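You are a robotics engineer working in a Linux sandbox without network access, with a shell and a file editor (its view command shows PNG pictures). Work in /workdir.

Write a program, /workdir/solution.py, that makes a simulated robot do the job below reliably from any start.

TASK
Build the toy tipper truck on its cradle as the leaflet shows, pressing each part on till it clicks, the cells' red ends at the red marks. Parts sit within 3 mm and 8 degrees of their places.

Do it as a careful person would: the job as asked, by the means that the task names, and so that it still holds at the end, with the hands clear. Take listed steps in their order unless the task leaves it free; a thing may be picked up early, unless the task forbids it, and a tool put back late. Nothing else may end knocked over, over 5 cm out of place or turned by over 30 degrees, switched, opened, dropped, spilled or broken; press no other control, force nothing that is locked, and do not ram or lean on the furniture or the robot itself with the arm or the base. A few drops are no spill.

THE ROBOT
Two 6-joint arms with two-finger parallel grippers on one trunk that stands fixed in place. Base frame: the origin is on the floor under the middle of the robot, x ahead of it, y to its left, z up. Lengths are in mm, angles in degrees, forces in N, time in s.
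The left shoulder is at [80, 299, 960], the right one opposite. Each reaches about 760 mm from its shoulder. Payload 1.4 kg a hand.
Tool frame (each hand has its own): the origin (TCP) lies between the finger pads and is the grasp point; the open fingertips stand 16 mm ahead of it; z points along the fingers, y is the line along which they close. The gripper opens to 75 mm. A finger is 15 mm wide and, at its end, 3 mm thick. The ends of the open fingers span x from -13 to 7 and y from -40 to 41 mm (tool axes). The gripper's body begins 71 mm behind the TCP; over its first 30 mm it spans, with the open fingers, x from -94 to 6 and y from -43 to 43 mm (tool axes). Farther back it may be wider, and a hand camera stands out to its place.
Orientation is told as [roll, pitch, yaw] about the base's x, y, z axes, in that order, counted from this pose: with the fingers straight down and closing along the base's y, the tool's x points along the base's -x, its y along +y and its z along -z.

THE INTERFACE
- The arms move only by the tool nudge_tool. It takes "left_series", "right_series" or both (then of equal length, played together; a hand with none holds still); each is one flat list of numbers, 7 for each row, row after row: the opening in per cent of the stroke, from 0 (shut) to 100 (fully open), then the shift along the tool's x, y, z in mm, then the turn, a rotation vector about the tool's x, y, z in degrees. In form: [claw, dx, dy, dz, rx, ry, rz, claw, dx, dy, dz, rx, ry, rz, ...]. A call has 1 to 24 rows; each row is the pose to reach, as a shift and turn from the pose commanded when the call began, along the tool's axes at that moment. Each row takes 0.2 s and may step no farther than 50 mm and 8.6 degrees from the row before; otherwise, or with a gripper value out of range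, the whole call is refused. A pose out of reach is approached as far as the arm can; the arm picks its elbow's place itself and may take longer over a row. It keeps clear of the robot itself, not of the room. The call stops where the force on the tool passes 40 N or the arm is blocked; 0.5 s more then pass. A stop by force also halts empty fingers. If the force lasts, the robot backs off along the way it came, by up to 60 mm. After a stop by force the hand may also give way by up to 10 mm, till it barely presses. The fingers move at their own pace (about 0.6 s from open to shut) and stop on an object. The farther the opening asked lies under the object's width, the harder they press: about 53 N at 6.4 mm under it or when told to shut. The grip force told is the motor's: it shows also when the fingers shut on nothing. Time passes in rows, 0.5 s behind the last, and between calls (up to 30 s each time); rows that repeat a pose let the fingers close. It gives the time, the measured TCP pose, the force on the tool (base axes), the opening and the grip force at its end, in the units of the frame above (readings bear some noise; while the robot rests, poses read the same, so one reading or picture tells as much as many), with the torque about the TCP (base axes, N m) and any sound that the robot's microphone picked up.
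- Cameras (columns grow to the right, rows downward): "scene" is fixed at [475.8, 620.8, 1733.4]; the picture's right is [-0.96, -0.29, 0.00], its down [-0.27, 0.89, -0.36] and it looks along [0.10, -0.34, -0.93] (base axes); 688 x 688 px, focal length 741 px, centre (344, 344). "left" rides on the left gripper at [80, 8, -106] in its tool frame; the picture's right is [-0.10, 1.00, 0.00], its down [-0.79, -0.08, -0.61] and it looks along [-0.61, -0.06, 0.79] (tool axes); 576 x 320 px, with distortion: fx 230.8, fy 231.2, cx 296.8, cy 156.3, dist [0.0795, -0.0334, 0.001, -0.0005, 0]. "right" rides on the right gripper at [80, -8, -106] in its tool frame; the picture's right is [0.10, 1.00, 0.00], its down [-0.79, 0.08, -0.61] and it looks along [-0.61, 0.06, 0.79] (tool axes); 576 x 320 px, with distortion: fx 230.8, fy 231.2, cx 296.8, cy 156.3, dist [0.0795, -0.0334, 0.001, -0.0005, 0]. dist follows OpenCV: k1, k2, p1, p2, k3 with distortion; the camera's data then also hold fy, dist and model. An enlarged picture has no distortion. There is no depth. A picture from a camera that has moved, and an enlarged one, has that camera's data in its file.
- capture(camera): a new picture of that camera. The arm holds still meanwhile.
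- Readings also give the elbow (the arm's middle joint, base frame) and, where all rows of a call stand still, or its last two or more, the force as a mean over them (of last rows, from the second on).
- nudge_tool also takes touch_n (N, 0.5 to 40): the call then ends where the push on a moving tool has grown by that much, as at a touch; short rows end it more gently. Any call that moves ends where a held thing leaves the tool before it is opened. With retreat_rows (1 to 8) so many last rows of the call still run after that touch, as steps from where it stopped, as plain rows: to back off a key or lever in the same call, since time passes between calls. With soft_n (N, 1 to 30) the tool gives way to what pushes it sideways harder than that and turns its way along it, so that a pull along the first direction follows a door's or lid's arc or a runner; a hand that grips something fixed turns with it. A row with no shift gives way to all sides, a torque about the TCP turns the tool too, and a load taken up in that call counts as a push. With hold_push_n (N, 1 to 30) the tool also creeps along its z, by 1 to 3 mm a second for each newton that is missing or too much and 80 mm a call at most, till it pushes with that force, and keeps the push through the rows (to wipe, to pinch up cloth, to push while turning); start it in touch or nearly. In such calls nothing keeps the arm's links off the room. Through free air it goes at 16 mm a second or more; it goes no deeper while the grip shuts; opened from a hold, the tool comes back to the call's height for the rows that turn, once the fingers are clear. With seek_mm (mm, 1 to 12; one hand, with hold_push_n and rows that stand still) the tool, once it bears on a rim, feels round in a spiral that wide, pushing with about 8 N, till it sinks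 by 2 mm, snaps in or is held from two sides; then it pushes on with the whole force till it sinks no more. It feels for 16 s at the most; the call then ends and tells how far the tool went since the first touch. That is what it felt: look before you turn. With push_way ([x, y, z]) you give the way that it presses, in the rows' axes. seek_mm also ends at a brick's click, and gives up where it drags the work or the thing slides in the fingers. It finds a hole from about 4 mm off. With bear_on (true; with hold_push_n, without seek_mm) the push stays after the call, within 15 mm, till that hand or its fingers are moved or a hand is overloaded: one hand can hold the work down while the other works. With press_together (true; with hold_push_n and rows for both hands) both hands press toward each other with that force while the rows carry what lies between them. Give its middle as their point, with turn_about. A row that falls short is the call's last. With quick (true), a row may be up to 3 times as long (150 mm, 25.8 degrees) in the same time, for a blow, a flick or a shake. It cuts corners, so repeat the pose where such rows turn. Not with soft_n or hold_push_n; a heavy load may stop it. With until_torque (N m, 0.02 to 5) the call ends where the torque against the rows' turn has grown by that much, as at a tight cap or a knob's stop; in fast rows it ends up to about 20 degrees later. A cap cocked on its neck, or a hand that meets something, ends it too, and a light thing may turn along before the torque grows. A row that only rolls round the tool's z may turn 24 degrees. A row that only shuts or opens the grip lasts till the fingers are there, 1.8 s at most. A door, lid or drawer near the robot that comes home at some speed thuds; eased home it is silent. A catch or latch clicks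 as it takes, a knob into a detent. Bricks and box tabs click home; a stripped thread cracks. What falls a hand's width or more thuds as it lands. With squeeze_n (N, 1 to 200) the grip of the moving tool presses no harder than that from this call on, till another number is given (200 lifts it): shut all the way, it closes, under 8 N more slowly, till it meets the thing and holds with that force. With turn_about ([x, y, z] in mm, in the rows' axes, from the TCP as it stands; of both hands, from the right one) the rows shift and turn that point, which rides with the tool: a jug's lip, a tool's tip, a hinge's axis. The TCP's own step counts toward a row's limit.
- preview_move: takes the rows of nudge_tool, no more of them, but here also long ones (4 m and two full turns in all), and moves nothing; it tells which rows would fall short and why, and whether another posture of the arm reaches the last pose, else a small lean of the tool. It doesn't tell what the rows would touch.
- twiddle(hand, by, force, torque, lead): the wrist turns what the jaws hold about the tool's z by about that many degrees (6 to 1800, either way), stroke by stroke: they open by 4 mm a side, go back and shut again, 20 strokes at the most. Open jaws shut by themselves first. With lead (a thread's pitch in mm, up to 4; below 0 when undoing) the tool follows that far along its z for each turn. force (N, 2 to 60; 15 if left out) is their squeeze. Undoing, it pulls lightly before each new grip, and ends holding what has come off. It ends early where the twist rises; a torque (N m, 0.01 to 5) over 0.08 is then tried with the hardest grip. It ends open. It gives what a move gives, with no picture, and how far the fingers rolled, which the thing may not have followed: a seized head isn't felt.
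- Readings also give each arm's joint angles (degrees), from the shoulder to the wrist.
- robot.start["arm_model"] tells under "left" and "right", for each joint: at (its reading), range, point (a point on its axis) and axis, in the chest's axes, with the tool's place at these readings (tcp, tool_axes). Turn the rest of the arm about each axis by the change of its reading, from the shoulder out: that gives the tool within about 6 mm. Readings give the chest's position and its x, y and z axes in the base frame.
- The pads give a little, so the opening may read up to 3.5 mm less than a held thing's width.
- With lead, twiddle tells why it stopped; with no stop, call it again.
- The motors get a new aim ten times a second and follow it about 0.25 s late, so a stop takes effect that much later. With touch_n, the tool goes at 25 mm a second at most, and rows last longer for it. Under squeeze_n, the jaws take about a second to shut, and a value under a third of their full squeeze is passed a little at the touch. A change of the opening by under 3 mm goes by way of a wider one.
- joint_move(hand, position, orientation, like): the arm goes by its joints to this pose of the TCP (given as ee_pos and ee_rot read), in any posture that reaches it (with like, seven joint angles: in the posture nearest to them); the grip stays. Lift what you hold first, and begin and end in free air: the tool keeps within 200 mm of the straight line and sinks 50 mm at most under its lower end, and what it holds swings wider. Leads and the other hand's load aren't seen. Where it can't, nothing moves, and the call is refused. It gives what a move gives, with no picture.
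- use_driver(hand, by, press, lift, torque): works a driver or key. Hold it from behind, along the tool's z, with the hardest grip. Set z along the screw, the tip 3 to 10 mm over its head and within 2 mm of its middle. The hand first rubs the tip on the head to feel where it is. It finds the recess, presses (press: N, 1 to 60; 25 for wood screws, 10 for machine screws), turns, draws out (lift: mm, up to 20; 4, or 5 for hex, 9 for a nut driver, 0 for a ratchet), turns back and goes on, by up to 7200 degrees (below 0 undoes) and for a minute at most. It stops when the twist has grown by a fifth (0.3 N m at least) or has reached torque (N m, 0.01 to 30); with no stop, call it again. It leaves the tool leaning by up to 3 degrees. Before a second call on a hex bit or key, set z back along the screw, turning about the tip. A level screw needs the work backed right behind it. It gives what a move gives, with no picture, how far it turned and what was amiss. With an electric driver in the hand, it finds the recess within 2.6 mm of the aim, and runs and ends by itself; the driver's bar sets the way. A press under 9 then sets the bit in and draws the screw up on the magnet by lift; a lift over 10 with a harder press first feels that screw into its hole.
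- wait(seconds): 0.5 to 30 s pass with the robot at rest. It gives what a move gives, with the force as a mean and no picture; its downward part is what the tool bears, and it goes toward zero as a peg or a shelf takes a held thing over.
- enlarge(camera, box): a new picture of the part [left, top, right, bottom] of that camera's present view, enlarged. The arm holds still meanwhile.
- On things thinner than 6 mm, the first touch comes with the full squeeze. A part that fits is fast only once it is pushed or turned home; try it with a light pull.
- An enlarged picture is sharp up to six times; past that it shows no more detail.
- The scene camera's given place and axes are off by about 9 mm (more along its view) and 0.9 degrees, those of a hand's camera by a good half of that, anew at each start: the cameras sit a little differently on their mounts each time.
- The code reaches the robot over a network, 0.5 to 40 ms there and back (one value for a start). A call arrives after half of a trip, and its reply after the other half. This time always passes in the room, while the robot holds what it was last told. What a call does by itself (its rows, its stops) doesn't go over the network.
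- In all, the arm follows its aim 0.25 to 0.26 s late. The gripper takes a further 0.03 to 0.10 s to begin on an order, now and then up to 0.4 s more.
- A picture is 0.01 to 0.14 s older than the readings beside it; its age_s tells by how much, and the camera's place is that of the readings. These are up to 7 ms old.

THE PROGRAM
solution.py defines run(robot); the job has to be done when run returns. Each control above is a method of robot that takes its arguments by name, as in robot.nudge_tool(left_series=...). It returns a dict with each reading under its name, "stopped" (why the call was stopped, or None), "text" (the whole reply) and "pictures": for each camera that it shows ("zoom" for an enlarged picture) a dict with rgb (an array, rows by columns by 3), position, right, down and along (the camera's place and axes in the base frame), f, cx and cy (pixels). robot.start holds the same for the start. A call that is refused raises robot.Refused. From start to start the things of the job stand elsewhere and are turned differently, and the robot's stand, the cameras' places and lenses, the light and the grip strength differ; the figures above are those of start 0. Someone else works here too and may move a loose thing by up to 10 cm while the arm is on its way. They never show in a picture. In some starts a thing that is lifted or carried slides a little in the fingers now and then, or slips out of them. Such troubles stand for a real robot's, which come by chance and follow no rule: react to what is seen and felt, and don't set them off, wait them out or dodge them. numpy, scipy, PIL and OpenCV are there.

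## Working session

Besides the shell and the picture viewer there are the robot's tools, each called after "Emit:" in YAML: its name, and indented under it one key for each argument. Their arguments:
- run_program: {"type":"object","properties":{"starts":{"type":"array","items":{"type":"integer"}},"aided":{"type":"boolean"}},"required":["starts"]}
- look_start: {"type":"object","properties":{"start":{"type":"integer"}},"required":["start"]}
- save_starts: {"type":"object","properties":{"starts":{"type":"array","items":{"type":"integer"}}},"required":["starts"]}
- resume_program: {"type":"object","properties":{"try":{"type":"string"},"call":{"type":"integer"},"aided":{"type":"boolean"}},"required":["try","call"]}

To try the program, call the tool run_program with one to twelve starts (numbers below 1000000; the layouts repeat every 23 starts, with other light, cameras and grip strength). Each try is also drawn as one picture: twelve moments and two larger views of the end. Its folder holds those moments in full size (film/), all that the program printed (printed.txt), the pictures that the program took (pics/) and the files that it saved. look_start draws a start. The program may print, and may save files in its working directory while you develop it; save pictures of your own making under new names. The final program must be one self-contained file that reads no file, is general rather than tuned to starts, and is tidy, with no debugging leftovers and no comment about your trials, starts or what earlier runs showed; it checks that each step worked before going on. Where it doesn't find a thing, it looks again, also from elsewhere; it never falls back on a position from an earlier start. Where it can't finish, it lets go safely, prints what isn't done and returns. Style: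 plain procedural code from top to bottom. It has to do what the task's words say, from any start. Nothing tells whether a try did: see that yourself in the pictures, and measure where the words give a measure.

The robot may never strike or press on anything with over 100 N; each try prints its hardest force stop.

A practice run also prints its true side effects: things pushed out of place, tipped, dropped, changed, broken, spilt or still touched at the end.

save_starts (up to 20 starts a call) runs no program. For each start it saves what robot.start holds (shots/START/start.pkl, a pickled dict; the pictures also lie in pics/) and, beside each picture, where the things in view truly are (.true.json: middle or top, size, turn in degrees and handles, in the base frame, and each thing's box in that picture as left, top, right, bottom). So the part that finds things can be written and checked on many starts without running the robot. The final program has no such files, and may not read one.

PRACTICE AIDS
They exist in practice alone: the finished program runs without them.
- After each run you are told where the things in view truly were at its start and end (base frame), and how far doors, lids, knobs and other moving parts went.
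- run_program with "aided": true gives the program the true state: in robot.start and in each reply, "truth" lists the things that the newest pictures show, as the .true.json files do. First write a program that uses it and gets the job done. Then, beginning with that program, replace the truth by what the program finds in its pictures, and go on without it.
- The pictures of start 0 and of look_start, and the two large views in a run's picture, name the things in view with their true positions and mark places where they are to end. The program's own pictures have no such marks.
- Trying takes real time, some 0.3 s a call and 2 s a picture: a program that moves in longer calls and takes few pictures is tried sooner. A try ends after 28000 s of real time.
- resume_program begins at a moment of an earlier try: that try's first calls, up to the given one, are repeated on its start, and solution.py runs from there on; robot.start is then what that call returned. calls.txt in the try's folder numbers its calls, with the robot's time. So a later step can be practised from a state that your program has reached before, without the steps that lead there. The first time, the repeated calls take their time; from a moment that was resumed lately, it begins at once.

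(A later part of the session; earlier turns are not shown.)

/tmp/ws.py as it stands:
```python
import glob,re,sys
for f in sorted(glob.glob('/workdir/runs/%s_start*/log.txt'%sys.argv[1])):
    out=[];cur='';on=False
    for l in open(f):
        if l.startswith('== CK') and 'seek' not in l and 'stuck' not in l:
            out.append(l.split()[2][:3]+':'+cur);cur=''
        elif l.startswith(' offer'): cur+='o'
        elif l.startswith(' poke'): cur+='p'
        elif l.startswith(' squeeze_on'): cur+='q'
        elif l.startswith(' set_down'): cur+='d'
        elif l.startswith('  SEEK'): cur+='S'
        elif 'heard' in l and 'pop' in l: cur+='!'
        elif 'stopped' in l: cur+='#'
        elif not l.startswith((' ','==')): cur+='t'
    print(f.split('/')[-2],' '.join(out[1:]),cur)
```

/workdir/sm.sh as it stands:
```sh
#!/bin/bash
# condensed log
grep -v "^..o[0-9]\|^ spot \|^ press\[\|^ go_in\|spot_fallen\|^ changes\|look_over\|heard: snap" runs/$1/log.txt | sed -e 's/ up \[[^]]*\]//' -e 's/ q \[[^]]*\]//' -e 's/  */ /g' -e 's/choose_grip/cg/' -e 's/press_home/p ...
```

Emit:
run_program:
  starts: [303,312,313,314,315,316,317,318,319,320,321,322]

```text
start 303: the program ran to its end; ended at 1238 s after 824 calls; force stops 0; side effects: none; picture: runs/048_start303/film.png
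truly, at the start (base frame, mm): truck chassis middle [536.0, 224.0, 765.0], turned -136.0 degrees; drive gearbox middle [508.0, 350.0, 759.0], turned -58.0 degrees; front axle middle [394.0, 270.0, 755.0], turned -54.0 degrees; truck wheel middle [439.0, 73.0, 776.0], turned -135.0 degrees; truck wheel middle [382.0, 17.0, 776.0], turned -135.0 degrees; truck wheel middle [482.0, 30.0, 776.0], turned -135.0 degrees; truck wheel middle [425.0, -26.0, 776.0], turned -135.0 degrees; pen cell middle [365.0, 169.0, 761.0], turned -135.0 degrees; pen cell middle [393.0, 142.0, 761.0], turned -135.0 degrees; battery cover middle [584.0, 433.0, 758.0], turned -148.0 degrees; truck cab middle [638.0, 330.0, 776.0], turned -133.0 degrees; roof beacon middle [687.0, 364.0, 756.0], turned -105.0 degrees; tipper bed middle [751.0, 303.0, 769.0], turned -145.0 degrees
truly, at the end (base frame, mm): truck chassis middle [599.0, 175.0, 805.0], turned -136.0 degrees; drive gearbox middle [637.0, 212.0, 803.0], turned -136.0 degrees; front axle middle [558.0, 135.0, 798.0], turned 44.0 degrees; truck wheel middle [532.0, 162.0, 798.0], turned -136.0 degrees; truck wheel middle [620.0, 246.0, 798.0], turned -136.0 degrees; truck wheel middle [671.0, 193.0, 798.0], turned -136.0 degrees; truck wheel middle [584.0, 108.0, 798.0], turned -136.0 degrees; pen cell middle [586.0, 177.0, 805.0], turned -137.0 degrees; pen cell middle [601.0, 162.0, 804.0], turned 44.0 degrees; battery cover middle [593.0, 169.0, 805.0], turned -136.0 degrees; truck cab middle [554.0, 131.0, 834.0], turned -136.0 degrees; roof beacon middle [557.0, 134.0, 865.0], turned -123.0 degrees; tipper bed middle [622.0, 198.0, 837.0], turned -136.0 degrees
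[444] wheel: the wheel doesn't show in the fingers
[553] wheel: the wheel lies badly in the fingers
[558] wheel: the truck doesn't show as it should
[824] The truck is built.

start 312: the program ran to its end; ended at 1432 s after 778 calls; force stops 0; side effects: none; picture: runs/048_start312/film.png
truly, at the start (base frame, mm): truck chassis middle [540.0, 228.0, 765.0], turned -130.0 degrees; drive gearbox middle [507.0, 332.0, 759.0], turned -62.0 degrees; front axle middle [443.0, 272.0, 755.0], turned -31.0 degrees; truck wheel middle [439.0, 73.0, 776.0], turned -135.0 degrees; truck wheel middle [382.0, 17.0, 776.0], turned -135.0 degrees; truck wheel middle [482.0, 30.0, 776.0], turned -135.0 degrees; truck wheel middle [425.0, -26.0, 776.0], turned -135.0 degrees; pen cell middle [365.0, 169.0, 761.0], turned -135.0 degrees; pen cell middle [393.0, 142.0, 761.0], turned -135.0 degrees; battery cover middle [626.0, 433.0, 758.0], turned -147.0 degrees; truck cab middle [672.0, 346.0, 776.0], turned -140.0 degrees; roof beacon middle [708.0, 480.0, 756.0], turned -113.0 degrees; tipper bed middle [792.0, 322.0, 769.0], turned -131.0 degrees
truly, at the end (base frame, mm): truck chassis middle [599.0, 175.0, 805.0], turned -136.0 degrees; drive gearbox middle [637.0, 212.0, 803.0], turned -135.0 degrees; front axle middle [558.0, 135.0, 798.0], turned 44.0 degrees; truck wheel middle [532.0, 162.0, 798.0], turned -136.0 degrees; truck wheel middle [619.0, 247.0, 798.0], turned -135.0 degrees; truck wheel middle [671.0, 194.0, 798.0], turned -135.0 degrees; truck wheel middle [584.0, 109.0, 798.0], turned -136.0 degrees; pen cell middle [586.0, 178.0, 805.0], turned -136.0 degrees; pen cell middle [601.0, 162.0, 804.0], turned 45.0 degrees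; battery cover middle [593.0, 170.0, 805.0], turned -136.0 degrees; truck cab middle [554.0, 131.0, 834.0], turned -136.0 degrees; roof beacon middle [708.0, 480.0, 756.0], turned -113.0 degrees; tipper bed middle [785.0, 404.0, 769.0], turned -136.0 degrees
[516] bed: the bed isn't where it was
[526] bed: the hand can't reach there
[535] bed: the hand can't reach there
[548] bed: the hand can't reach there
[558] bed: the hand can't reach there
[568] bed: the hand can't reach there
[582] bed: the hand can't reach there
[592] bed: the hand can't reach there
[602] bed: the hand can't reach there
[616] bed: the hand can't reach there
[626] bed: the hand can't reach there
[637] bed: the hand can't reach there
[651] bed: the hand can't reach there
[661] bed: the hand can't reach there
[670] bed: the hand can't reach there
[684] bed: the hand can't reach there
[694] bed: the hand can't reach there
[704] bed: the hand can't reach there
[718] bed: the hand can't reach there
[729] bed: the hand can't reach there
[739] bed: the hand can't reach there
[753] bed: the hand can't reach there
[763] bed: the hand can't reach there
[773] bed: the hand can't reach there
[778] Not fitted: bed, beacon

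start 313: the program ran to its end; ended at 1146 s after 901 calls; force stops 0; side effects: none; picture: runs/048_start313/film.png
truly, at the start (base frame, mm): truck chassis middle [541.0, -219.0, 765.0], turned 175.0 degrees; drive gearbox middle [576.0, -101.0, 759.0], turned -104.0 degrees; front axle middle [481.0, -110.0, 755.0], turned -80.0 degrees; truck wheel middle [362.0, -259.0, 776.0], turned 180.0 degrees; truck wheel middle [282.0, -259.0, 776.0], turned 180.0 degrees; truck wheel middle [362.0, -319.0, 776.0], turned 180.0 degrees; truck wheel middle [282.0, -319.0, 776.0], turned 180.0 degrees; pen cell middle [378.0, -139.0, 761.0], turned 180.0 degrees; pen cell middle [378.0, -177.0, 761.0], turned 180.0 degrees; battery cover middle [699.0, -120.0, 758.0], turned -170.0 degrees; truck cab middle [705.0, -230.0, 776.0], turned -174.0 degrees; roof beacon middle [772.0, -175.0, 756.0], turned 168.0 degrees; tipper bed middle [752.0, -322.0, 769.0], turned 180.0 degrees; truck leaflet middle [560.0, -476.0, 881.0], turned -180.0 degrees; toy motor middle [385.0, -625.0, 792.0], turned -80.0 degrees; toy motor middle [389.0, -628.0, 775.0], turned -39.0 degrees
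truly, at the end (base frame, mm): truck chassis middle [547.0, -300.0, 805.0], turned -179.0 degrees; drive gearbox middle [600.0, -299.0, 803.0], turned -180.0 degrees; front axle middle [490.0, -301.0, 798.0], turned -180.0 degrees; truck wheel middle [490.0, -264.0, 798.0], turned -180.0 degrees; truck wheel middle [282.0, -259.0, 776.0], turned 180.0 degrees; truck wheel middle [361.0, -320.0, 776.0], turned 180.0 degrees; truck wheel middle [282.0, -319.0, 776.0], turned 180.0 degrees; pen cell middle [539.0, -289.0, 805.0], turned -180.0 degrees; battery cover middle [539.0, -300.0, 805.0], turned -180.0 degrees; truck cab middle [705.0, -230.0, 776.0], turned -174.0 degrees; roof beacon middle [772.0, -175.0, 756.0], turned 168.0 degrees; tipper bed middle [752.0, -322.0, 769.0], turned 180.0 degrees; toy motor middle [385.0, -625.0, 792.0], turned -80.0 degrees; toy motor middle [318.0, -673.0, 758.0], turned -99.0 degrees; toy motor middle [389.0, -628.0, 775.0], turned -39.0 degrees; toy motor middle [342.0, -679.0, 758.0], turned -148.0 degrees
[883] the wheel can't be fitted
[901] Not fitted: wheel, wheel, wheel, cab, bed, beacon

start 314: the program ran to its end; ended at 980 s after 664 calls; force stops 0; side effects: none; picture: runs/048_start314/film.png
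truly, at the start (base frame, mm): truck chassis middle [537.0, 235.0, 765.0], turned -137.0 degrees; drive gearbox middle [507.0, 323.0, 759.0], turned -30.0 degrees; front axle middle [444.0, 252.0, 755.0], turned -69.0 degrees; truck wheel middle [439.0, 73.0, 776.0], turned -135.0 degrees; truck wheel middle [382.0, 17.0, 776.0], turned -135.0 degrees; truck wheel middle [482.0, 30.0, 776.0], turned -135.0 degrees; truck wheel middle [425.0, -26.0, 776.0], turned -135.0 degrees; pen cell middle [365.0, 169.0, 761.0], turned -135.0 degrees; pen cell middle [393.0, 142.0, 761.0], turned -135.0 degrees; battery cover middle [619.0, 420.0, 758.0], turned -112.0 degrees; truck cab middle [690.0, 345.0, 776.0], turned -153.0 degrees; roof beacon middle [758.0, 407.0, 756.0], turned -120.0 degrees; tipper bed middle [791.0, 331.0, 769.0], turned -131.0 degrees
truly, at the end (base frame, mm): truck chassis middle [598.0, 175.0, 805.0], turned -135.0 degrees; drive gearbox middle [636.0, 213.0, 803.0], turned -136.0 degrees; front axle middle [558.0, 135.0, 798.0], turned 45.0 degrees; truck wheel middle [532.0, 161.0, 798.0], turned -135.0 degrees; truck wheel middle [619.0, 247.0, 798.0], turned -136.0 degrees; truck wheel middle [671.0, 194.0, 798.0], turned -136.0 degrees; truck wheel middle [584.0, 108.0, 798.0], turned -135.0 degrees; pen cell middle [585.0, 177.0, 804.0], turned -136.0 degrees; pen cell middle [601.0, 162.0, 804.0], turned 45.0 degrees; battery cover middle [593.0, 170.0, 805.0], turned -135.0 degrees; truck cab middle [554.0, 131.0, 834.0], turned -135.0 degrees; roof beacon middle [557.0, 134.0, 865.0], turned -139.0 degrees; tipper bed middle [622.0, 198.0, 837.0], turned -135.0 degrees
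[136] gearbox: the gearbox isn't where it was
[664] The truck is built.

start 315: the program ran to its end; ended at 939 s after 624 calls; force stops 0; side effects: none; picture: runs/048_start315/film.png
truly, at the start (base frame, mm): truck chassis middle [553.0, 248.0, 765.0], turned -137.0 degrees; drive gearbox middle [476.0, 342.0, 759.0], turned -42.0 degrees; front axle middle [400.0, 283.0, 755.0], turned -50.0 degrees; truck wheel middle [439.0, 73.0, 776.0], turned -135.0 degrees; truck wheel middle [382.0, 17.0, 776.0], turned -135.0 degrees; truck wheel middle [482.0, 30.0, 776.0], turned -135.0 degrees; truck wheel middle [425.0, -26.0, 776.0], turned -135.0 degrees; pen cell middle [365.0, 169.0, 761.0], turned -135.0 degrees; pen cell middle [393.0, 142.0, 761.0], turned -135.0 degrees; battery cover middle [639.0, 440.0, 758.0], turned -149.0 degrees; truck cab middle [678.0, 366.0, 776.0], turned -129.0 degrees; roof beacon middle [723.0, 422.0, 756.0], turned -117.0 degrees; tipper bed middle [780.0, 334.0, 769.0], turned -136.0 degrees
truly, at the end (base frame, mm): truck chassis middle [599.0, 175.0, 805.0], turned -136.0 degrees; drive gearbox middle [637.0, 212.0, 803.0], turned -136.0 degrees; front axle middle [558.0, 135.0, 798.0], turned 44.0 degrees; truck wheel middle [532.0, 162.0, 798.0], turned -136.0 degrees; truck wheel middle [619.0, 247.0, 798.0], turned -136.0 degrees; truck wheel middle [671.0, 194.0, 798.0], turned -136.0 degrees; truck wheel middle [584.0, 108.0, 798.0], turned -136.0 degrees; pen cell middle [586.0, 178.0, 805.0], turned -136.0 degrees; pen cell middle [601.0, 162.0, 804.0], turned 44.0 degrees; battery cover middle [593.0, 170.0, 805.0], turned -136.0 degrees; truck cab middle [554.0, 132.0,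 834.0], turned -136.0 degrees; roof beacon middle [557.0, 134.0, 865.0], turned -140.0 degrees; tipper bed middle [622.0, 198.0, 837.0], turned -136.0 degrees
[4] the cradle doesn't show
[8] the cradle doesn't show
[624] The truck is built.

start 316: the program ran to its end; ended at 1028 s after 679 calls; force stops 0; side effects: none; picture: runs/048_start316/film.png
truly, at the start (base frame, mm): truck chassis middle [534.0, 254.0, 765.0], turned -132.0 degrees; drive gearbox middle [518.0, 372.0, 759.0], turned -59.0 degrees; front axle middle [456.0, 312.0, 755.0], turned -53.0 degrees; truck wheel middle [439.0, 73.0, 776.0], turned -135.0 degrees; truck wheel middle [382.0, 17.0, 776.0], turned -135.0 degrees; truck wheel middle [482.0, 30.0, 776.0], turned -135.0 degrees; truck wheel middle [425.0, -26.0, 776.0], turned -135.0 degrees; pen cell middle [365.0, 169.0, 761.0], turned -135.0 degrees; pen cell middle [393.0, 142.0, 761.0], turned -135.0 degrees; battery cover middle [624.0, 442.0, 758.0], turned -161.0 degrees; truck cab middle [672.0, 361.0, 776.0], turned -131.0 degrees; roof beacon middle [743.0, 400.0, 756.0], turned -120.0 degrees; tipper bed middle [779.0, 342.0, 769.0], turned -133.0 degrees
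truly, at the end (base frame, mm): truck chassis middle [599.0, 174.0, 805.0], turned -136.0 degrees; drive gearbox middle [637.0, 212.0, 803.0], turned -136.0 degrees; front axle middle [558.0, 135.0, 798.0], turned 44.0 degrees; truck wheel middle [532.0, 161.0, 798.0], turned -136.0 degrees; truck wheel middle [619.0, 247.0, 798.0], turned -136.0 degrees; truck wheel middle [671.0, 193.0, 798.0], turned -136.0 degrees; truck wheel middle [584.0, 108.0, 798.0], turned -136.0 degrees; pen cell middle [586.0, 177.0, 805.0], turned -137.0 degrees; pen cell middle [601.0, 162.0, 805.0], turned 45.0 degrees; battery cover middle [593.0, 169.0, 805.0], turned -135.0 degrees; truck cab middle [554.0, 131.0, 834.0], turned -135.0 degrees; roof beacon middle [557.0, 134.0, 865.0], turned -143.0 degrees; tipper bed middle [622.0, 198.0, 837.0], turned -135.0 degrees
[679] The truck is built.

start 317: the program ran to its end; ended at 569 s after 390 calls; force stops 0; side effects: none; picture: runs/048_start317/film.png
truly, at the start (base frame, mm): truck chassis middle [526.0, 249.0, 765.0], turned -135.0 degrees; drive gearbox middle [504.0, 330.0, 759.0], turned -44.0 degrees; front axle middle [442.0, 274.0, 755.0], turned -50.0 degrees; truck wheel middle [439.0, 73.0, 776.0], turned -135.0 degrees; truck wheel middle [382.0, 17.0, 776.0], turned -135.0 degrees; truck wheel middle [482.0, 30.0, 776.0], turned -135.0 degrees; truck wheel middle [425.0, -26.0, 776.0], turned -135.0 degrees; pen cell middle [365.0, 169.0, 761.0], turned -135.0 degrees; pen cell middle [393.0, 142.0, 761.0], turned -135.0 degrees; battery cover middle [602.0, 422.0, 758.0], turned -125.0 degrees; truck cab middle [683.0, 359.0, 776.0], turned -136.0 degrees; roof beacon middle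 [718.0, 430.0, 756.0], turned -125.0 degrees; tipper bed middle [753.0, 312.0, 769.0], turned -131.0 degrees
truly, at the end (base frame, mm): truck chassis middle [598.0, 175.0, 805.0], turned -135.0 degrees; drive gearbox middle [636.0, 213.0, 803.0], turned -135.0 degrees; front axle middle [558.0, 135.0, 798.0], turned 45.0 degrees; truck wheel middle [439.0, 73.0, 776.0], turned -135.0 degrees; truck wheel middle [382.0, 17.0, 776.0], turned -135.0 degrees; truck wheel middle [482.0, 30.0, 776.0], turned -135.0 degrees; truck wheel middle [425.0, -26.0, 776.0], turned -135.0 degrees; pen cell middle [585.0, 177.0, 805.0], turned -135.0 degrees; pen cell middle [600.0, 162.0, 805.0], turned 46.0 degrees; battery cover middle [593.0, 170.0, 805.0], turned -135.0 degrees; truck cab middle [683.0, 359.0, 776.0], turned -136.0 degrees; roof beacon middle [718.0, 430.0, 756.0], turned -125.0 degrees; tipper bed middle [753.0, 312.0, 769.0], turned -131.0 degrees
[315] wheel: the hand can't get at the wheel
[318] wheel: the hand can't get at the wheel
[321] wheel: the hand can't get at the wheel
[324] wheel: the hand can't get at the wheel
[327] wheel: the hand can't get at the wheel
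[330] wheel: the hand can't get at the wheel
[333] wheel: the hand can't get at the wheel
[336] wheel: the hand can't get at the wheel
[339] wheel: the hand can't get at the wheel
[342] wheel: the hand can't get at the wheel
[345] wheel: the hand can't get at the wheel
[348] wheel: the hand can't get at the wheel
[351] wheel: the hand can't get at the wheel
[354] wheel: the hand can't get at the wheel
[357] wheel: the hand can't get at the wheel
[360] wheel: the hand can't get at the wheel
[363] wheel: the hand can't get at the wheel
[366] wheel: the hand can't get at the wheel
[369] wheel: the hand can't get at the wheel
[372] wheel: the hand can't get at the wheel
[375] wheel: the hand can't get at the wheel
[378] wheel: the hand can't get at the wheel
[381] wheel: the hand can't get at the wheel
[384] wheel: the hand can't get at the wheel
[387] the wheel can't be fitted
[390] Not fitted: wheel, wheel, wheel, wheel, cab, bed, beacon

start 318: the program ran to its end; ended at 984 s after 653 calls; force stops 0; side effects: none; picture: runs/048_start318/film.png
truly, at the start (base frame, mm): truck chassis middle [530.0, 224.0, 765.0], turned -133.0 degrees; drive gearbox middle [491.0, 321.0, 759.0], turned -62.0 degrees; front axle middle [432.0, 239.0, 755.0], turned -71.0 degrees; truck wheel middle [439.0, 73.0, 776.0], turned -135.0 degrees; truck wheel middle [382.0, 17.0, 776.0], turned -135.0 degrees; truck wheel middle [482.0, 30.0, 776.0], turned -135.0 degrees; truck wheel middle [425.0, -26.0, 776.0], turned -135.0 degrees; pen cell middle [365.0, 169.0, 761.0], turned -135.0 degrees; pen cell middle [393.0, 142.0, 761.0], turned -135.0 degrees; battery cover middle [590.0, 446.0, 758.0], turned -121.0 degrees; truck cab middle [658.0, 346.0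, 776.0], turned -144.0 degrees; roof beacon middle [750.0, 463.0, 756.0], turned -145.0 degrees; tipper bed middle [742.0, 298.0, 769.0], turned -135.0 degrees
truly, at the end (base frame, mm): truck chassis middle [599.0, 175.0, 805.0], turned -136.0 degrees; drive gearbox middle [637.0, 212.0, 803.0], turned -136.0 degrees; front axle middle [558.0, 135.0, 798.0], turned 44.0 degrees; truck wheel middle [532.0, 161.0, 798.0], turned -136.0 degrees; truck wheel middle [619.0, 247.0, 798.0], turned -136.0 degrees; truck wheel middle [671.0, 193.0, 798.0], turned -136.0 degrees; truck wheel middle [584.0, 108.0, 798.0], turned -136.0 degrees; pen cell middle [586.0, 177.0, 804.0], turned -136.0 degrees; pen cell middle [601.0, 162.0, 805.0], turned 45.0 degrees; battery cover middle [593.0, 169.0, 805.0], turned -135.0 degrees; truck cab middle [554.0, 131.0, 834.0], turned -135.0 degrees; roof beacon middle [557.0, 134.0, 865.0], turned -170.0 degrees; tipper bed middle [622.0, 198.0, 837.0], turned -135.0 degrees
[653] The truck is built.

start 319: the program ran to its end; ended at 963 s after 642 calls; force stops 0; side effects: none; picture: runs/048_start319/film.png
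truly, at the start (base frame, mm): truck chassis middle [525.0, 215.0, 765.0], turned -136.0 degrees; drive gearbox middle [497.0, 328.0, 759.0], turned -19.0 degrees; front axle middle [412.0, 270.0, 755.0], turned -49.0 degrees; truck wheel middle [439.0, 73.0, 776.0], turned -135.0 degrees; truck wheel middle [382.0, 17.0, 776.0], turned -135.0 degrees; truck wheel middle [482.0, 30.0, 776.0], turned -135.0 degrees; truck wheel middle [425.0, -26.0, 776.0], turned -135.0 degrees; pen cell middle [365.0, 169.0, 761.0], turned -135.0 degrees; pen cell middle [393.0, 142.0, 761.0], turned -135.0 degrees; battery cover middle [605.0, 342.0, 758.0], turned -128.0 degrees; truck cab middle [692.0, 365.0, 776.0], turned -130.0 degrees; roof beacon middle [587.0, 406.0, 756.0], turned -108.0 degrees; tipper bed middle [768.0, 317.0, 769.0], turned -122.0 degrees
truly, at the end (base frame, mm): truck chassis middle [598.0, 175.0, 805.0], turned -135.0 degrees; drive gearbox middle [636.0, 212.0, 803.0], turned -135.0 degrees; front axle middle [558.0, 134.0, 798.0], turned 44.0 degrees; truck wheel middle [532.0, 161.0, 798.0], turned -136.0 degrees; truck wheel middle [618.0, 247.0, 798.0], turned -135.0 degrees; truck wheel middle [671.0, 194.0, 798.0], turned -135.0 degrees; truck wheel middle [584.0, 108.0, 798.0], turned -136.0 degrees; pen cell middle [585.0, 177.0, 805.0], turned -135.0 degrees; pen cell middle [601.0, 162.0, 805.0], turned 46.0 degrees; battery cover middle [593.0, 169.0, 805.0], turned -135.0 degrees; truck cab middle [554.0, 131.0, 834.0], turned -135.0 degrees; roof beacon middle [557.0, 134.0, 865.0], turned -134.0 degrees; tipper bed middle [622.0, 198.0, 837.0], turned -135.0 degrees
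[642] The truck is built.

start 320: the program ran to its end; ended at 1507 s after 767 calls; force stops 0; side effects: none; picture: runs/048_start320/film.png
truly, at the start (base frame, mm): truck chassis middle [532.0, 237.0, 765.0], turned -143.0 degrees; drive gearbox middle [491.0, 338.0, 759.0], turned -67.0 degrees; front axle middle [422.0, 264.0, 755.0], turned -21.0 degrees; truck wheel middle [439.0, 73.0, 776.0], turned -135.0 degrees; truck wheel middle [382.0, 17.0, 776.0], turned -135.0 degrees; truck wheel middle [482.0, 30.0, 776.0], turned -135.0 degrees; truck wheel middle [425.0, -26.0, 776.0], turned -135.0 degrees; pen cell middle [365.0, 169.0, 761.0], turned -135.0 degrees; pen cell middle [393.0, 142.0, 761.0], turned -135.0 degrees; battery cover middle [581.0, 408.0, 758.0], turned -154.0 degrees; truck cab middle [694.0, 377.0, 776.0], turned -145.0 degrees; roof beacon middle [678.0, 438.0, 756.0], turned -120.0 degrees; tipper bed middle [786.0, 312.0, 769.0], turned -139.0 degrees
truly, at the end (base frame, mm): truck chassis middle [599.0, 175.0, 805.0], turned -136.0 degrees; drive gearbox middle [637.0, 212.0, 803.0], turned -136.0 degrees; front axle middle [558.0, 135.0, 798.0], turned 43.0 degrees; truck wheel middle [532.0, 162.0, 798.0], turned -137.0 degrees; truck wheel middle [620.0, 247.0, 798.0], turned -136.0 degrees; truck wheel middle [671.0, 193.0, 798.0], turned -136.0 degrees; truck wheel middle [583.0, 108.0, 798.0], turned -137.0 degrees; pen cell middle [586.0, 177.0, 805.0], turned -137.0 degrees; pen cell middle [601.0, 162.0, 804.0], turned 45.0 degrees; battery cover middle [593.0, 169.0, 805.0], turned -136.0 degrees; truck cab middle [554.0, 131.0, 834.0], turned -136.0 degrees; roof beacon middle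 [678.0, 438.0, 756.0], turned -120.0 degrees; tipper bed middle [790.0, 391.0, 769.0], turned -145.0 degrees
[532] bed: the bed isn't where it was
[543] bed: the hand can't reach there
[552] bed: the hand can't reach there
[564] bed: the hand can't reach there
[573] bed: the hand can't reach there
[582] bed: the hand can't reach there
[594] bed: the hand can't reach there
[603] bed: the hand can't reach there
[612] bed: the hand can't reach there
[624] bed: the hand can't reach there
[633] bed: the hand can't reach there
[642] bed: the hand can't reach there
[654] bed: the hand can't reach there
[663] bed: the hand can't reach there
[672] bed: the hand can't reach there
[684] bed: the hand can't reach there
[693] bed: the hand can't reach there
[702] bed: the hand can't reach there
[714] bed: the hand can't reach there
[723] bed: the hand can't reach there
[732] bed: the hand can't reach there
[744] bed: the hand can't reach there
[753] bed: the hand can't reach there
[762] bed: the hand can't reach there
[765] the bed can't be found
[767] Not fitted: bed, beacon

start 321: the program ran to its end; ended at 1017 s after 671 calls; force stops 0; side effects: none; picture: runs/048_start321/film.png
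truly, at the start (base frame, mm): truck chassis middle [523.0, 221.0, 765.0], turned -143.0 degrees; drive gearbox middle [531.0, 360.0, 759.0], turned -53.0 degrees; front axle middle [462.0, 288.0, 755.0], turned -66.0 degrees; truck wheel middle [439.0, 73.0, 776.0], turned -135.0 degrees; truck wheel middle [382.0, 17.0, 776.0], turned -135.0 degrees; truck wheel middle [482.0, 30.0, 776.0], turned -135.0 degrees; truck wheel middle [425.0, -26.0, 776.0], turned -135.0 degrees; pen cell middle [365.0, 169.0, 761.0], turned -135.0 degrees; pen cell middle [393.0, 142.0, 761.0], turned -135.0 degrees; battery cover middle [607.0, 410.0, 758.0], turned -123.0 degrees; truck cab middle [670.0, 340.0, 776.0], turned -131.0 degrees; roof beacon middle [737.0, 310.0, 756.0], turned -161.0 degrees; tipper bed middle [795.0, 379.0, 769.0], turned -135.0 degrees
truly, at the end (base frame, mm): truck chassis middle [599.0, 175.0, 805.0], turned -136.0 degrees; drive gearbox middle [637.0, 212.0, 803.0], turned -135.0 degrees; front axle middle [558.0, 135.0, 798.0], turned 44.0 degrees; truck wheel middle [532.0, 162.0, 798.0], turned -136.0 degrees; truck wheel middle [619.0, 246.0, 798.0], turned -135.0 degrees; truck wheel middle [671.0, 194.0, 798.0], turned -135.0 degrees; truck wheel middle [584.0, 108.0, 798.0], turned -136.0 degrees; pen cell middle [586.0, 177.0, 805.0], turned -136.0 degrees; pen cell middle [601.0, 162.0, 804.0], turned 45.0 degrees; battery cover middle [593.0, 169.0, 805.0], turned -136.0 degrees; truck cab middle [554.0, 131.0, 834.0], turned -135.0 degrees; roof beacon middle [557.0, 134.0, 865.0], turned -174.0 degrees; tipper bed middle [622.0, 198.0, 837.0], turned -136.0 degrees
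[671] The truck is built.

start 322: the program ran to its end; ended at 994 s after 651 calls; force stops 0; side effects: none; picture: runs/048_start322/film.png
truly, at the start (base frame, mm): truck chassis middle [546.0, 263.0, 765.0], turned -135.0 degrees; drive gearbox middle [512.0, 330.0, 759.0], turned -40.0 degrees; front axle middle [423.0, 255.0, 755.0], turned -51.0 degrees; truck wheel middle [439.0, 73.0, 776.0], turned -135.0 degrees; truck wheel middle [382.0, 17.0, 776.0], turned -135.0 degrees; truck wheel middle [482.0, 30.0, 776.0], turned -135.0 degrees; truck wheel middle [425.0, -26.0, 776.0], turned -135.0 degrees; pen cell middle [365.0, 169.0, 761.0], turned -135.0 degrees; pen cell middle [393.0, 142.0, 761.0], turned -135.0 degrees; battery cover middle [600.0, 418.0, 758.0], turned -133.0 degrees; truck cab middle [680.0, 368.0, 776.0], turned -128.0 degrees; roof beacon middle [770.0, 440.0, 756.0], turned -136.0 degrees; tipper bed middle [786.0, 355.0, 769.0], turned -135.0 degrees
truly, at the end (base frame, mm): truck chassis middle [599.0, 175.0, 805.0], turned -135.0 degrees; drive gearbox middle [637.0, 212.0, 803.0], turned -135.0 degrees; front axle middle [558.0, 135.0, 798.0], turned 45.0 degrees; truck wheel middle [532.0, 161.0, 798.0], turned -135.0 degrees; truck wheel middle [619.0, 247.0, 798.0], turned -135.0 degrees; truck wheel middle [671.0, 194.0, 798.0], turned -135.0 degrees; truck wheel middle [584.0, 108.0, 798.0], turned -135.0 degrees; pen cell middle [586.0, 177.0, 805.0], turned -136.0 degrees; pen cell middle [601.0, 162.0, 804.0], turned 45.0 degrees; battery cover middle [593.0, 170.0, 805.0], turned -135.0 degrees; truck cab middle [554.0, 131.0, 834.0], turned -135.0 degrees; roof beacon middle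 [557.0, 134.0, 865.0], turned -163.0 degrees; tipper bed middle [622.0, 198.0, 837.0], turned -135.0 degrees
[651] The truck is built.
```

```bash
cd /workdir; python3 /tmp/ws.py 048; for r in 312 320; do echo "=== $r"; grep -v "^  o0 second" runs/048_start$r/log.txt | grep -B8 -A22 -m1 "bed: the bed isn't" | cut -c1-200; done; echo === 317; grep -B14 -A3 -m1 "can't get at" runs/048_start317/log.txt | cut -c1-200; grep " spot wheel" runs/048_start317/log.txt; echo === 315; head -20 runs/048_start315/log.txt | cut -c1-200
```

```text
048_start303 cha:o axl:ooo gea:dop cel:o cel:do cov:o whe:o whe:to! whe:o whe:ttoooq cab:o bed:do bea:o t
048_start312 cha:o axl:op gea:do cel:o cel:o cov:o whe:o whe:o whe:o whe:o cab:o bed:ttt bed:ttt bed:ttt bed:ttt bed:ttt bed:ttt bed:ttt bed:ttt t
048_start313 cha:o axl:op gea:o cel:o cel:do cov:o whe:o whe:ddddddddddddddddddddddd tdt
048_start314 cha:o axl:op gea:tSdop cel:o cel:do cov:o whe:o whe:o whe:o whe:o cab:o bed:do bea:o t
048_start315 cha:o axl:op gea:do cel:o cel:o cov:o whe:o whe:oq whe:o whe:o cab:o bed:do bea:o t
048_start316 cha:o axl:op gea:do cel:o cel:do cov:o whe:o whe:o whe:o whe:o cab:o bed:do bea:o t
048_start317 cha:o axl:op gea:do cel:o cel:do cov:o whe:tttttttttttttttttttttttt tt
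048_start318 cha:o axl:op gea:do cel:o cel:do cov:o whe:o whe:oq whe:o whe:o cab:o bed:do bea:o t
048_start319 cha:o axl:op gea:do cel:o cel:do cov:o whe:o whe:o whe:o whe:o cab:do bed:do bea:o t
048_start320 cha:o axl:op gea:do cel:o cel:o cov:o whe:o whe:o whe:o whe:o!q cab:o bed:ttt bed:ttt bed:ttt bed:ttt bed:ttt bed:ttt bed:ttt bed:ttt tt
048_start321 cha:o axl:op gea:do cel:o cel:do cov:o whe:o whe:oq whe:o whe:o cab:o bed:do bea:o t
048_start322 cha:o axl:op gea:do cel:o cel:do cov:o whe:o whe:o!q whe:o whe:o cab:o bed:do bea:o t
=== 312
 let_go[506] opening 65 
== CK cab1 call 506 clock 758.9 real 1327
  o252 within share 0.46 n 2024 d [-0.8 -1.7  4.9 -0.1  0.  -0.8] 2.8s
  o253 within share 0.46 n 2024 d [-0.8 -1.7  4.9 -0.2  0.1 -0.8] 2.3s
 pose_askew[510] no 
 choose_grip[511] bed at [-239.    32.6   20.9] h 4 up [0. 0. 1.]: N [57.8 -6.  33. ] az 102 tilt 62 lie (0, 0) 
  o254 locate share 0.24 n 473 d [-9.1 -3.   3.9 -0.4 -0.1 -2.8] 0.7s
  o255 locate share 0.14 n 463 d [-10.7   7.2   2.3  -0.1  -0.8  -4.9] 0.4s
bed: the bed isn't where it was
 changes [13953, 2177]
 spot_fallen[524] ['1.44 [-292.  -30.   21.] [0. 0. 1.]', '1.25 [-288.  -34.   30.] [-0.2  0.  -1. ]']
bed: the hand can't reach there
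 changes [13955, 2966]
 spot_fallen[533] ['1.44 [-292.  -30.   21.] [0. 0. 1.]', '1.24 [-288.  -34.   30.] [-0.2  0.  -1. ]']
bed: the hand can't reach there
== CK bed0_538 call 538 clock 846.7 real 1490
  o256 within share 0.46 n 2024 d [-0.8 -1.7  4.9 -0.1  0.  -0.8] 0.7s
  o257 within share 0.46 n 2027 d [-0.8 -1.7  4.9 -0.2  0.1 -0.8] 1.1s
 pose_askew[541] no 
 changes [13963, 1573, 56]
 spot_fallen[545] ['1.44 [-292.  -30.   21.] [0. 0. 1.]', '1.24 [-288.  -34.   30.] [-0.2  0.  -1. ]']
bed: the hand can't reach there
 changes [13963, 2385, 99]
 spot_fallen[555] ['1.44 [-292.  -30.   21.] [0. 0. 1.]', '1.24 [-288.  -34.   30.] [-0.2  0.  -1. ]']
bed: the hand can't reach there
 changes [13970, 2344, 96]
 spot_fallen[565] ['1.44 [-292.  -30.   21.] [0. 0. 1.]', '1.23 [-288.  -34.   30.] [-0.2  0.  -1. ]']
bed: the hand can't reach there
== CK bed0_571 call 571 clock 932.7 real 1672
  o258 within share 0.46 n 2024 d [-0.8 -1.7  4.9 -0.1  0.  -0.8] 0.5s
  o259 within share 0.46 n 2024 d [-0.8 -1.7  4.9 -0.2  0.1 -0.8] 0.7s
=== 320
 let_go[522] opening 65 
== CK cab1 call 522 clock 787.6 real 1355
  o263 within share 0.48 n 2053 d [ 0.2 -3.   4.8  0.8 -0.1 -0.9] 1.4s
  o264 within share 0.49 n 2057 d [ 0.3 -3.   4.9  0.9 -0.1 -0.9] 2.0s
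 pose_askew[526] no 
 choose_grip[527] bed at [-227.8   36.2   20.9] h -4 up [0. 0. 1.]: N [57.8 -6.  33. ] az 102 tilt 60 lie (0, 0) 
  o265 locate share 0.28 n 463 d [-13.5   5.9   2.4  -0.9  -1.3  -4.5] 0.6s
  o266 locate share 0.12 n 500 d [ 1.   4.5 -5.2 -0.8 -1.   0.4] 0.5s
bed: the bed isn't where it was
 changes [19905, 60, 48]
 spot_fallen[540] ['1.40 [-287.  -18.   21.] [0. 0. 1.]', '1.37 [-287.  -18.   21.] [0. 0. 1.]']
bed: the hand can't reach there
 changes [19899, 675]
 spot_fallen[550] ['1.40 [-287.  -18.   21.] [0. 0. 1.]', '1.39 [-287.  -18.   21.] [0. 0. 1.]']
bed: the hand can't reach there
== CK bed0_555 call 555 clock 879.9 real 1524
  o267 within share 0.48 n 2052 d [ 0.2 -2.9  4.7  0.8 -0.1 -0.9] 0.6s
  o268 within share 0.48 n 2057 d [ 0.3 -2.9  4.9  0.9 -0.1 -1. ] 0.8s
 pose_askew[558] no 
 changes [19914, 295]
 spot_fallen[562] ['1.40 [-287.  -18.   21.] [0. 0. 1.]', '1.39 [-287.  -18.   21.] [0. 0. 1.]']
bed: the hand can't reach there
 changes [19889, 796]
 spot_fallen[571] ['1.40 [-287.  -18.   21.] [0. 0. 1.]', '1.30 [-287.  -18.   21.] [0. 0. 1.]']
bed: the hand can't reach there
 changes [19898, 536]
 spot_fallen[580] ['1.40 [-287.  -18.   21.] [0. 0. 1.]', '1.37 [-287.  -18.   21.] [0. 0. 1.]']
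bed: the hand can't reach there
== CK bed0_585 call 585 clock 974.9 real 1722
  o269 within share 0.48 n 2052 d [ 0.2 -3.   4.8  0.8 -0.1 -0.9] 0.7s
  o270 within share 0.48 n 2057 d [ 0.3 -3.   4.9  0.9 -0.1 -1. ] 0.7s
=== 317
  o147 locate share 0.55 n 286 d [ 0.  -0.   0.1  0.  -0.1  0. ] 0.9s
  o148 locate share 0.55 n 287 d [ 0.1 -0.1  0.1 -0.  -0.1  0.1] 1.4s
  o149 locate_hand share 0.44 n 995 d [ 0.7 -0.1 -0.7 -0.1 -0.1 -0. ] 1.2s
  o150 locate_truck share 0.46 n 957 d [ 0. -0.  0.  0.  0.  0.] 0.9s
 offer[305] 8 calls aside [0. 0. 0.] miss [ 0.   0.2  0.8  0.  -0.1  0.1] q [ 22.1  54.1  61.8  44.4 125.4  64. ] 29s
 go_in[306] off [-0.2  0.4  1.2] 
  [307] heard: snap
 press[307] F [ 0.   0.  -3.3] off [ 0.3 -0.2 -0.9 -0.   0.2 -0.1] 
 press_home[307] clicked True 
 let_go[310] opening 68 
== CK cover1 call 310 clock 450.6 real 803
  o151 within share 0.45 n 1770 d [ 0.4 -2.9  5.1  0.5 -0.1 -0.1] 0.5s
  o152 within share 0.46 n 1785 d [ 0.5 -2.6  4.6  0.8 -0.5 -0.3] 0.7s
 pose_askew[314] no 
wheel: the hand can't get at the wheel
wheel: the hand can't get at the wheel
wheel: the hand can't get at the wheel
wheel: the hand can't get at the wheel
 spot wheel 1.34 [269.5 -42.1] h -0
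 spot wheel 1.37 [188.7 -41.9] h -0
 spot wheel 1.15 [269.9  18.7] h -0
 spot wheel 1.13 [189.   18.8] h 0
 spot wheel 1.09 [-174.2  -38.8] h 166
 spot wheel 1.13 [189.   18.8] h 1
 spot wheel 1.13 [-172.8  -37.5] h 172
 spot wheel 0.70 [174.1  11.9] h -98
=== 315
the cradle doesn't show
the cradle doesn't show
  o001 find_cradle share 0.40 n 888 d [ 1.2 -0.6 -3.9  0.   0.   0. ] 1.3s
 spot cell 1.74 [ 172.7 -123.3] h 0
 spot cell 1.74 [ 173.  -161.8] h 0
 spot bed 1.39 [-238.5   16.6] h -1
 spot cab 1.25 [-187.9  -78.9] h 6
 spot cover 1.52 [-213.4 -159.3] h 166
 spot beacon 1.59 [-260.6  -86.9] h 0
 spot axle 1.38 [  67.6 -217.6] h 83
 spot chassis 1.43 [-18.8 -84.4] h -2
 spot wheel 1.41 [188.6 -41.4] h 0
 spot wheel 1.47 [268.6 -41.4] h 0
 spot wheel 1.27 [268.6  19. ] h -0
 spot wheel 1.23 [188.5  19.1] h -0
 spot gearbox 1.47 [ -27.6 -217.7] h 93
  o002 calibrate_eye share 0.56 n 1401 d [-8.6  2.3  2.   0.5  0.1 -0.4] 2.9s
  o003 locate_hand share 0.54 n 472 d [ 13.5 -13.    1.2   2.1   0.4   0.4] 1.2s
  o004 locate_hand share 0.59 n 587 d [ 0.1 -0.8  1.7 -0.2 -0.1  0.1] 0.3s
  o005 locate_hand share 0.59 n 552 d [ 0.7  0.6  0.6  0.1  0.1 -0.1] 0.2s
```

```bash
cd /workdir; grep -v "^  o[0-9]" runs/048_start313/log.txt | grep -A150 "CK wheel1 " | cut -c1-170 | grep -v -e "go_in"; ./sm.sh 048_start313 2>/dev/null | tail -1
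```

```text
== CK wheel1 call 362 clock 537.2 real 914
 pose_askew[368] no 
 choose_grip[369] wheel at [188.5  19.   27.5] h -0 up [0. 0. 1.]: N [-0. -4. -5.] az 90 tilt 36 lie None 
 grasp[376] False width 59.9  14s
 choose_grip[376] wheel at [188.8  17.9  27.5] h -180 up [-0. -0.  1.]: N [-0.  4. -5.] az -90 tilt 28 lie None 
 grasp[385] True width 42.6 in hand [-0.4  0.  -1.7  0.   0.2  0. ] q [  6.   24.7 123.2  36.9 120.3  99.5] 12s
 press[395] F [ 0.  0. -2.] off [ 0.2  0.2 -0.8 -0.   0.   0.1] 
 let_go[398] opening 57 
 lower_to[398] [ 187.9   18.    27.5    0.2    1.6 -179.8] 17s
 set_down[398] (0, 0) tool N [187.4  15.3  62.3] az 90 tilt 30 23s
 choose_grip[398] wheel at [187.9  18.1  27.5] h -180 up [-0. -0.  1.]: N [-0.  4. -5.] az -90 tilt 28 lie None 
 grasp[407] True width 42.6 in hand [ 0.8  0.  -1.1  0.   0.6  0. ] q [  5.1  24.3 123.2  36.5 119.3  98.3] 12s
 press[415] F [ 0.  0. -2.] off [ 1.3  0.3 -0.8  0.1 -0.  -0.1] 
 let_go[418] opening 57 
 lower_to[418] [ 187.9   18.    27.5    0.2    1.6 -179.8] 11s
 set_down[418] (0, 0) tool N [188.3  15.6  64.1] az 90 tilt 30 18s
 choose_grip[418] wheel at [187.9  18.1  27.5] h -180 up [-0. -0.  1.]: N [-0.  4. -5.] az -90 tilt 28 lie None 
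 grasp[427] True width 42.7 in hand [-0.2  0.  -0.7  0.   0.   0. ] q [  5.3  24.5 122.9  37.1 119.3  98.8] 13s
 press[436] F [ 0.  0. -2.] off [ 0.6 -0.8 -1.1  0.1 -0.1  0.1] 
 let_go[439] opening 57 
 lower_to[439] [ 187.9   18.    27.5    0.2    1.6 -179.8] 14s
 set_down[439] (0, 0) tool N [187.1  14.5  64.4] az 90 tilt 29 22s
 choose_grip[439] wheel at [187.9  18.1  27.5] h -180 up [-0. -0.  1.]: N [-0.  4. -5.] az -90 tilt 28 lie None 
 grasp[448] True width 42.3 in hand [-0.5  0.  -0.7  0.   0.6  0. ] q [  5.4  25.  122.2  37.9 119.3 100.6] 15s
 press[457] F [ 0.  0. -2.] off [ 0.7  0.1 -1.   0.  -0.  -0.1] 
 let_go[460] opening 56 
 lower_to[460] [ 187.9   18.    27.5    0.2    1.6 -179.8] 17s
 set_down[460] (0, 0) tool N [187.   14.9  63.3] az 90 tilt 30 24s
 choose_grip[460] wheel at [187.9  18.1  27.5] h -180 up [-0. -0.  1.]: N [-0.  4. -5.] az -90 tilt 28 lie None 
 grasp[469] True width 42.4 in hand [ 1.   0.  -0.7  0.   0.2  0. ] q [  5.2  24.1 123.4  36.5 119.4  98.6] 18s
 press[479] F [ 0.  0. -2.] off [ 1.3 -0.8 -0.7 -0.  -0.2  0.1] 
 let_go[482] opening 56 
 lower_to[482] [ 187.9   18.    27.5    0.2    1.6 -179.8] 20s
 set_down[482] (0, 0) tool N [187.5  14.9  64.8] az 90 tilt 29 27s
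 choose_grip[482] wheel at [187.9  18.1  27.5] h -180 up [-0. -0.  1.]: N [-0.  4. -5.] az -90 tilt 28 lie None 
 grasp[491] True width 42.8 in hand [ 0.9  0.  -1.9  0.   0.   0. ] q [  5.2  24.5 123.1  36.9 119.3  99.9] 15s
 press[501] F [ 0.  0. -2.] off [ 0.  -0.8 -0.7 -0.1 -0.2  0.1] 
 let_go[504] opening 57 
 lower_to[504] [ 187.9   18.    27.5    0.2    1.6 -179.8] 22s
 set_down[504] (0, 0) tool N [186.5  15.7  61.7] az 90 tilt 29 30s
 choose_grip[504] wheel at [187.9  18.1  27.5] h -180 up [-0. -0.  1.]: N [-0.  4. -5.] az -90 tilt 28 lie None 
 grasp[513] True width 42.7 in hand [-0.1  0.  -0.5  0.  -0.2  0. ] q [  5.6  24.1 123.4  36.2 119.5  98.2] 15s
 press[522] F [ 0.  0. -2.] off [ 0.8  0.4 -0.7  0.2 -0.1 -0.1] 
 let_go[525] opening 57 
 lower_to[525] [ 187.9   18.    27.5    0.2    1.6 -179.8] 16s
 set_down[525] (0, 0) tool N [187.7  15.   64.8] az 90 tilt 29 23s
 choose_grip[525] wheel at [187.9  18.1  27.5] h -180 up [-0. -0.  1.]: N [-0.  4. -5.] az -90 tilt 28 lie None 
 grasp[534] True width 42.8 in hand [-0.3  0.  -1.   0.   0.4  0. ] q [  6.   24.5 123.3  36.6 120.5  99.4] 13s
 press[543] F [ 0.  0. -2.] off [ 1.1 -0.  -0.3 -0.  -0.2  0. ] 
 let_go[546] opening 57 
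 lower_to[546] [ 187.9   18.    27.5    0.2    1.6 -179.8] 14s
 set_down[546] (0, 0) tool N [188.2  14.7  63.5] az 90 tilt 30 20s
 choose_grip[546] wheel at [187.9  18.1  27.5] h -180 up [-0. -0.  1.]: N [-0.  4. -5.] az -90 tilt 28 lie None 
 grasp[555] True width 42.8 in hand [ 0.2  0.  -1.8  0.   0.6  0. ] q [  5.9  24.7 123.1  36.9 120.5  99.7] 13s
 press[565] F [ 0.  0. -2.] off [ 0.2 -0.3 -0.7  0.  -0.1 -0. ] 
 let_go[568] opening 57 
 lower_to[568] [ 187.9   18.    27.5    0.2    1.6 -179.8] 18s
 set_down[568] (0, 0) tool N [187.1  15.9  62.9] az 90 tilt 30 24s
 choose_grip[568] wheel at [187.9  18.1  27.5] h -180 up [-0. -0.  1.]: N [-0.  4. -5.] az -90 tilt 28 lie None 
 grasp[577] True width 42.7 in hand [-0.3  0.  -1.3  0.   1.9  0. ] q [  6.1  24.7 123.   37.2 120.5  99.8] 12s
 press[586] F [ 0.  0. -2.] off [ 0.5 -0.1 -0.9 -0.1  0.1  0.1] 
 let_go[589] opening 57 
 lower_to[589] [ 187.9   18.    27.5    0.2    1.6 -179.8] 13s
 set_down[589] (0, 0) tool N [188.3  15.7  63.3] az 90 tilt 30 19s
 choose_grip[589] wheel at [187.9  18.1  27.5] h -180 up [-0. -0.  1.]: N [-0.  4. -5.] az -90 tilt 28 lie None 
 grasp[598] True width 42.7 in hand [ 1.   0.  -1.7  0.   0.3  0. ] q [  5.3  24.3 123.4  36.3 119.5  98.3] 14s
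 press[607] F [ 0.  0. -2.] off [ 0.5 -0.4 -0.7  0.1 -0.3 -0.1] 
 let_go[610] opening 57 
 lower_to[610] [ 187.9   18.    27.5    0.2    1.6 -179.8] 12s
 set_down[610] (0, 0) tool N [187.4  16.3  64.2] az 90 tilt 29 19s
 choose_grip[610] wheel at [187.9  18.1  27.5] h -180 up [-0. -0.  1.]: N [-0.  4. -5.] az -90 tilt 28 lie None 
 grasp[619] True width 42.6 in hand [-1.2  0.  -0.9  0.   0.5  0. ] q [  5.9  24.7 122.9  37.2 119.9  99.5] 11s
 press[628] F [ 0.  0. -2.] off [ 0.4 -0.   3.7  0.3  0.1  0.1] 
 let_go[631] opening 56 
 lower_to[631] [ 187.9   18.    27.5    0.2    1.6 -179.8] 12s
 set_down[631] (0, 0) tool N [189.7  14.9  68.1] az 90 tilt 30 18s
 choose_grip[631] wheel at [187.9  18.1  27.5] h -180 up [-0. -0.  1.]: N [-0.  4. -5.] az -90 tilt 28 lie None 
 grasp[640] True width 42.7 in hand [ 0.7  0.  -2.4  0.   0.9  0. ] q [  5.7  24.7 123.2  36.4 120.6  99.1] 15s
 press[650] F [ 0.  0. -2.] off [ 0.4 -0.5 -0.6  0.   0.1 -0.1] 
 let_go[653] opening 57 
 lower_to[653] [ 187.9   18.    27.5    0.2    1.6 -179.8] 18s
 set_down[653] (0, 0) tool N [187.2  15.2  63. ] az 90 tilt 30 28s
 choose_grip[653] wheel at [187.9  18.1  27.5] h -180 up [-0. -0.  1.]: N [-0.  4. -5.] az -90 tilt 28 lie None 
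 grasp[662] True width 42.5 in hand [ 1.2  0.  -0.8  0.   0.6  0. ] q [  6.   24.8 122.6  37.6 120.6  99.8] 13s
 press[671] F [ 0.  0. -2.] off [ 0.5 -0.6 -0.8 -0.1 -0.  -0.1] 
 let_go[674] opening 56 
 lower_to[674] [ 187.9   18.    27.5    0.2    1.6 -179.8] 13s
 set_down[674] (0, 0) tool N [187.4  15.7  64.3] az 90 tilt 30 19s
 choose_grip[674] wheel at [187.9  18.1  27.5] h -180 up [-0. -0.  1.]: N [-0.  4. -5.] az -90 tilt 28 lie None 
 grasp[686] True width 42.6 in hand [ 0.1  0.  -2.   0.   0.6  0. ] q [  5.   24.4 123.2  36.3 119.1  98.4] 19s
 press[695] F [ 0.  0. -2.] off [ 0.9 -1.5 -0.9  0.1  0.1 -0. ] 
 let_go[698] opening 57 
 lower_to[698] [ 187.9   18.    27.5    0.2    1.6 -179.8] 13s
 set_down[698] (0, 0) tool N [186.8  14.2  62.7] az 90 tilt 29 18s
 choose_grip[698] wheel at [187.9  18.1  27.5] h -180 up [-0. -0.  1.]: N [-0.  4. -5.] az -90 tilt 28 lie None 
 grasp[707] True width 42.4 in hand [-0.2  0.  -3.   0.   0.5  0. ] q [  5.8  24.8 123.2  36.5 120.   99.5] 14s
 press[717] F [ 0.  0. -2.] off [-0.4  0.1 -1.   0.  -0.1  0.1] 
 let_go[720] opening 56 
 lower_to[720] [ 187.9   18.    27.5    0.2    1.6 -179.8] 18s
 set_down[720] (0, 0) tool N [186.5  15.7  61.3] az 90 tilt 30 26s
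 choose_grip[720] wheel at [187.9  18.1  27.5] h -180 up [-0. -0.  1.]: N [-0.  4. -5.] az -90 tilt 28 lie None 
 grasp[729] True width 42.7 in hand [ 0.9  0.  -0.5  0.   0.4  0. ] q [  6.   24.6 122.9  37.2 120.5  99.1] 13s
 press[738] F [ 0.  0. -2.] off [ 0.5 -0.9 -0.7  0.1 -0.1  0.1] 
 let_go[741] opening 57 
 lower_to[741] [ 187.9   18.    27.5    0.2    1.6 -179.8] 15s
 set_down[741] (0, 0) tool N [187.7  15.   64. ] az 90 tilt 30 21s
 choose_grip[741] wheel at [187.9  18.1  27.5] h -180 up [-0. -0.  1.]: N [-0.  4. -5.] az -90 tilt 28 lie None 
 grasp[750] True width 42.6 in hand [-0.5  0.  -2.3  0.   0.4  0. ] q [  5.8  24.8 123.1  36.7 119.8  99.4] 14s
 press[759] F [ 0.  0. -2.] off [ 1.  -0.4 -0.8 -0.2  0.1  0.1] 
 let_go[762] opening 57 
 lower_to[762] [ 187.9   18.    27.5    0.2    1.6 -179.8] 15s
 set_down[762] (0, 0) tool N [188.1  14.5  61.1] az 90 tilt 29 21s
 choose_grip[762] wheel at [187.9  18.1  27.5] h -180 up [-0. -0.  1.]: N [-0.  4. -5.] az -90 tilt 28 lie None 
 grasp[771] True width 42.5 in hand [ 0.3  0.  -1.5  0.   0.2  0. ] q [  5.4  24.5 123.1  36.6 119.4  98.7] 14s
 press[781] F [ 0.  0. -2.] off [ 0.8  0.  -0.8  0.1 -0.1  0.2] 
 let_go[784] opening 56 
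 lower_to[784] [ 187.9   18.    27.5    0.2    1.6 -179.8] 17s
 set_down[784] (0, 0) tool N [187.4  15.5  63.5] az 90 tilt 29 24s
 choose_grip[784] wheel at [187.9  18.1  27.5] h -180 up [-0. -0.  1.]: N [-0.  4. -5.] az -90 tilt 28 lie None 
 grasp[793] True width 42.7 in hand [-1.7  0.  -1.5  0.   0.6  0. ] q [  5.9  24.8 123.   36.9 120.   99.4] 12s
 press[803] F [ 0.  0. -2.] off [ 1.   0.3 -0.8  0.1 -0.2 -0.1] 
 let_go[806] opening 57 
 lower_to[806] [ 187.9   18.    27.5    0.2    1.6 -179.8] 16s
 set_down[806] (0, 0) tool N [187.2  14.7  63.2] az 90 tilt 30 21s
 choose_grip[806] wheel at [187.9  18.1  27.5] h -180 up [-0. -0.  1.]: N [-0.  4. -5.] az -90 tilt 28 lie None 
 grasp[815] True width 42.7 in hand [ 0.5  0.  -1.6  0.   0.4  0. ] q [  5.4  24.5 123.2  36.8 119.9  99.5] 12s
 press[825] F [ 0.  0. -2.] off [ 0.1  0.3 -0.8 -0.1  0.   0.1] 
 let_go[828] opening 57 
 lower_to[828] [ 187.9   18.    27.5    0.2    1.6 -179.8] 16s
 set_down[828] (0, 0) tool N [185.9  17.4  62.6] az 90 tilt 29 21s
Not fitted: wheel, wheel, wheel, cab, bed, beacon
```

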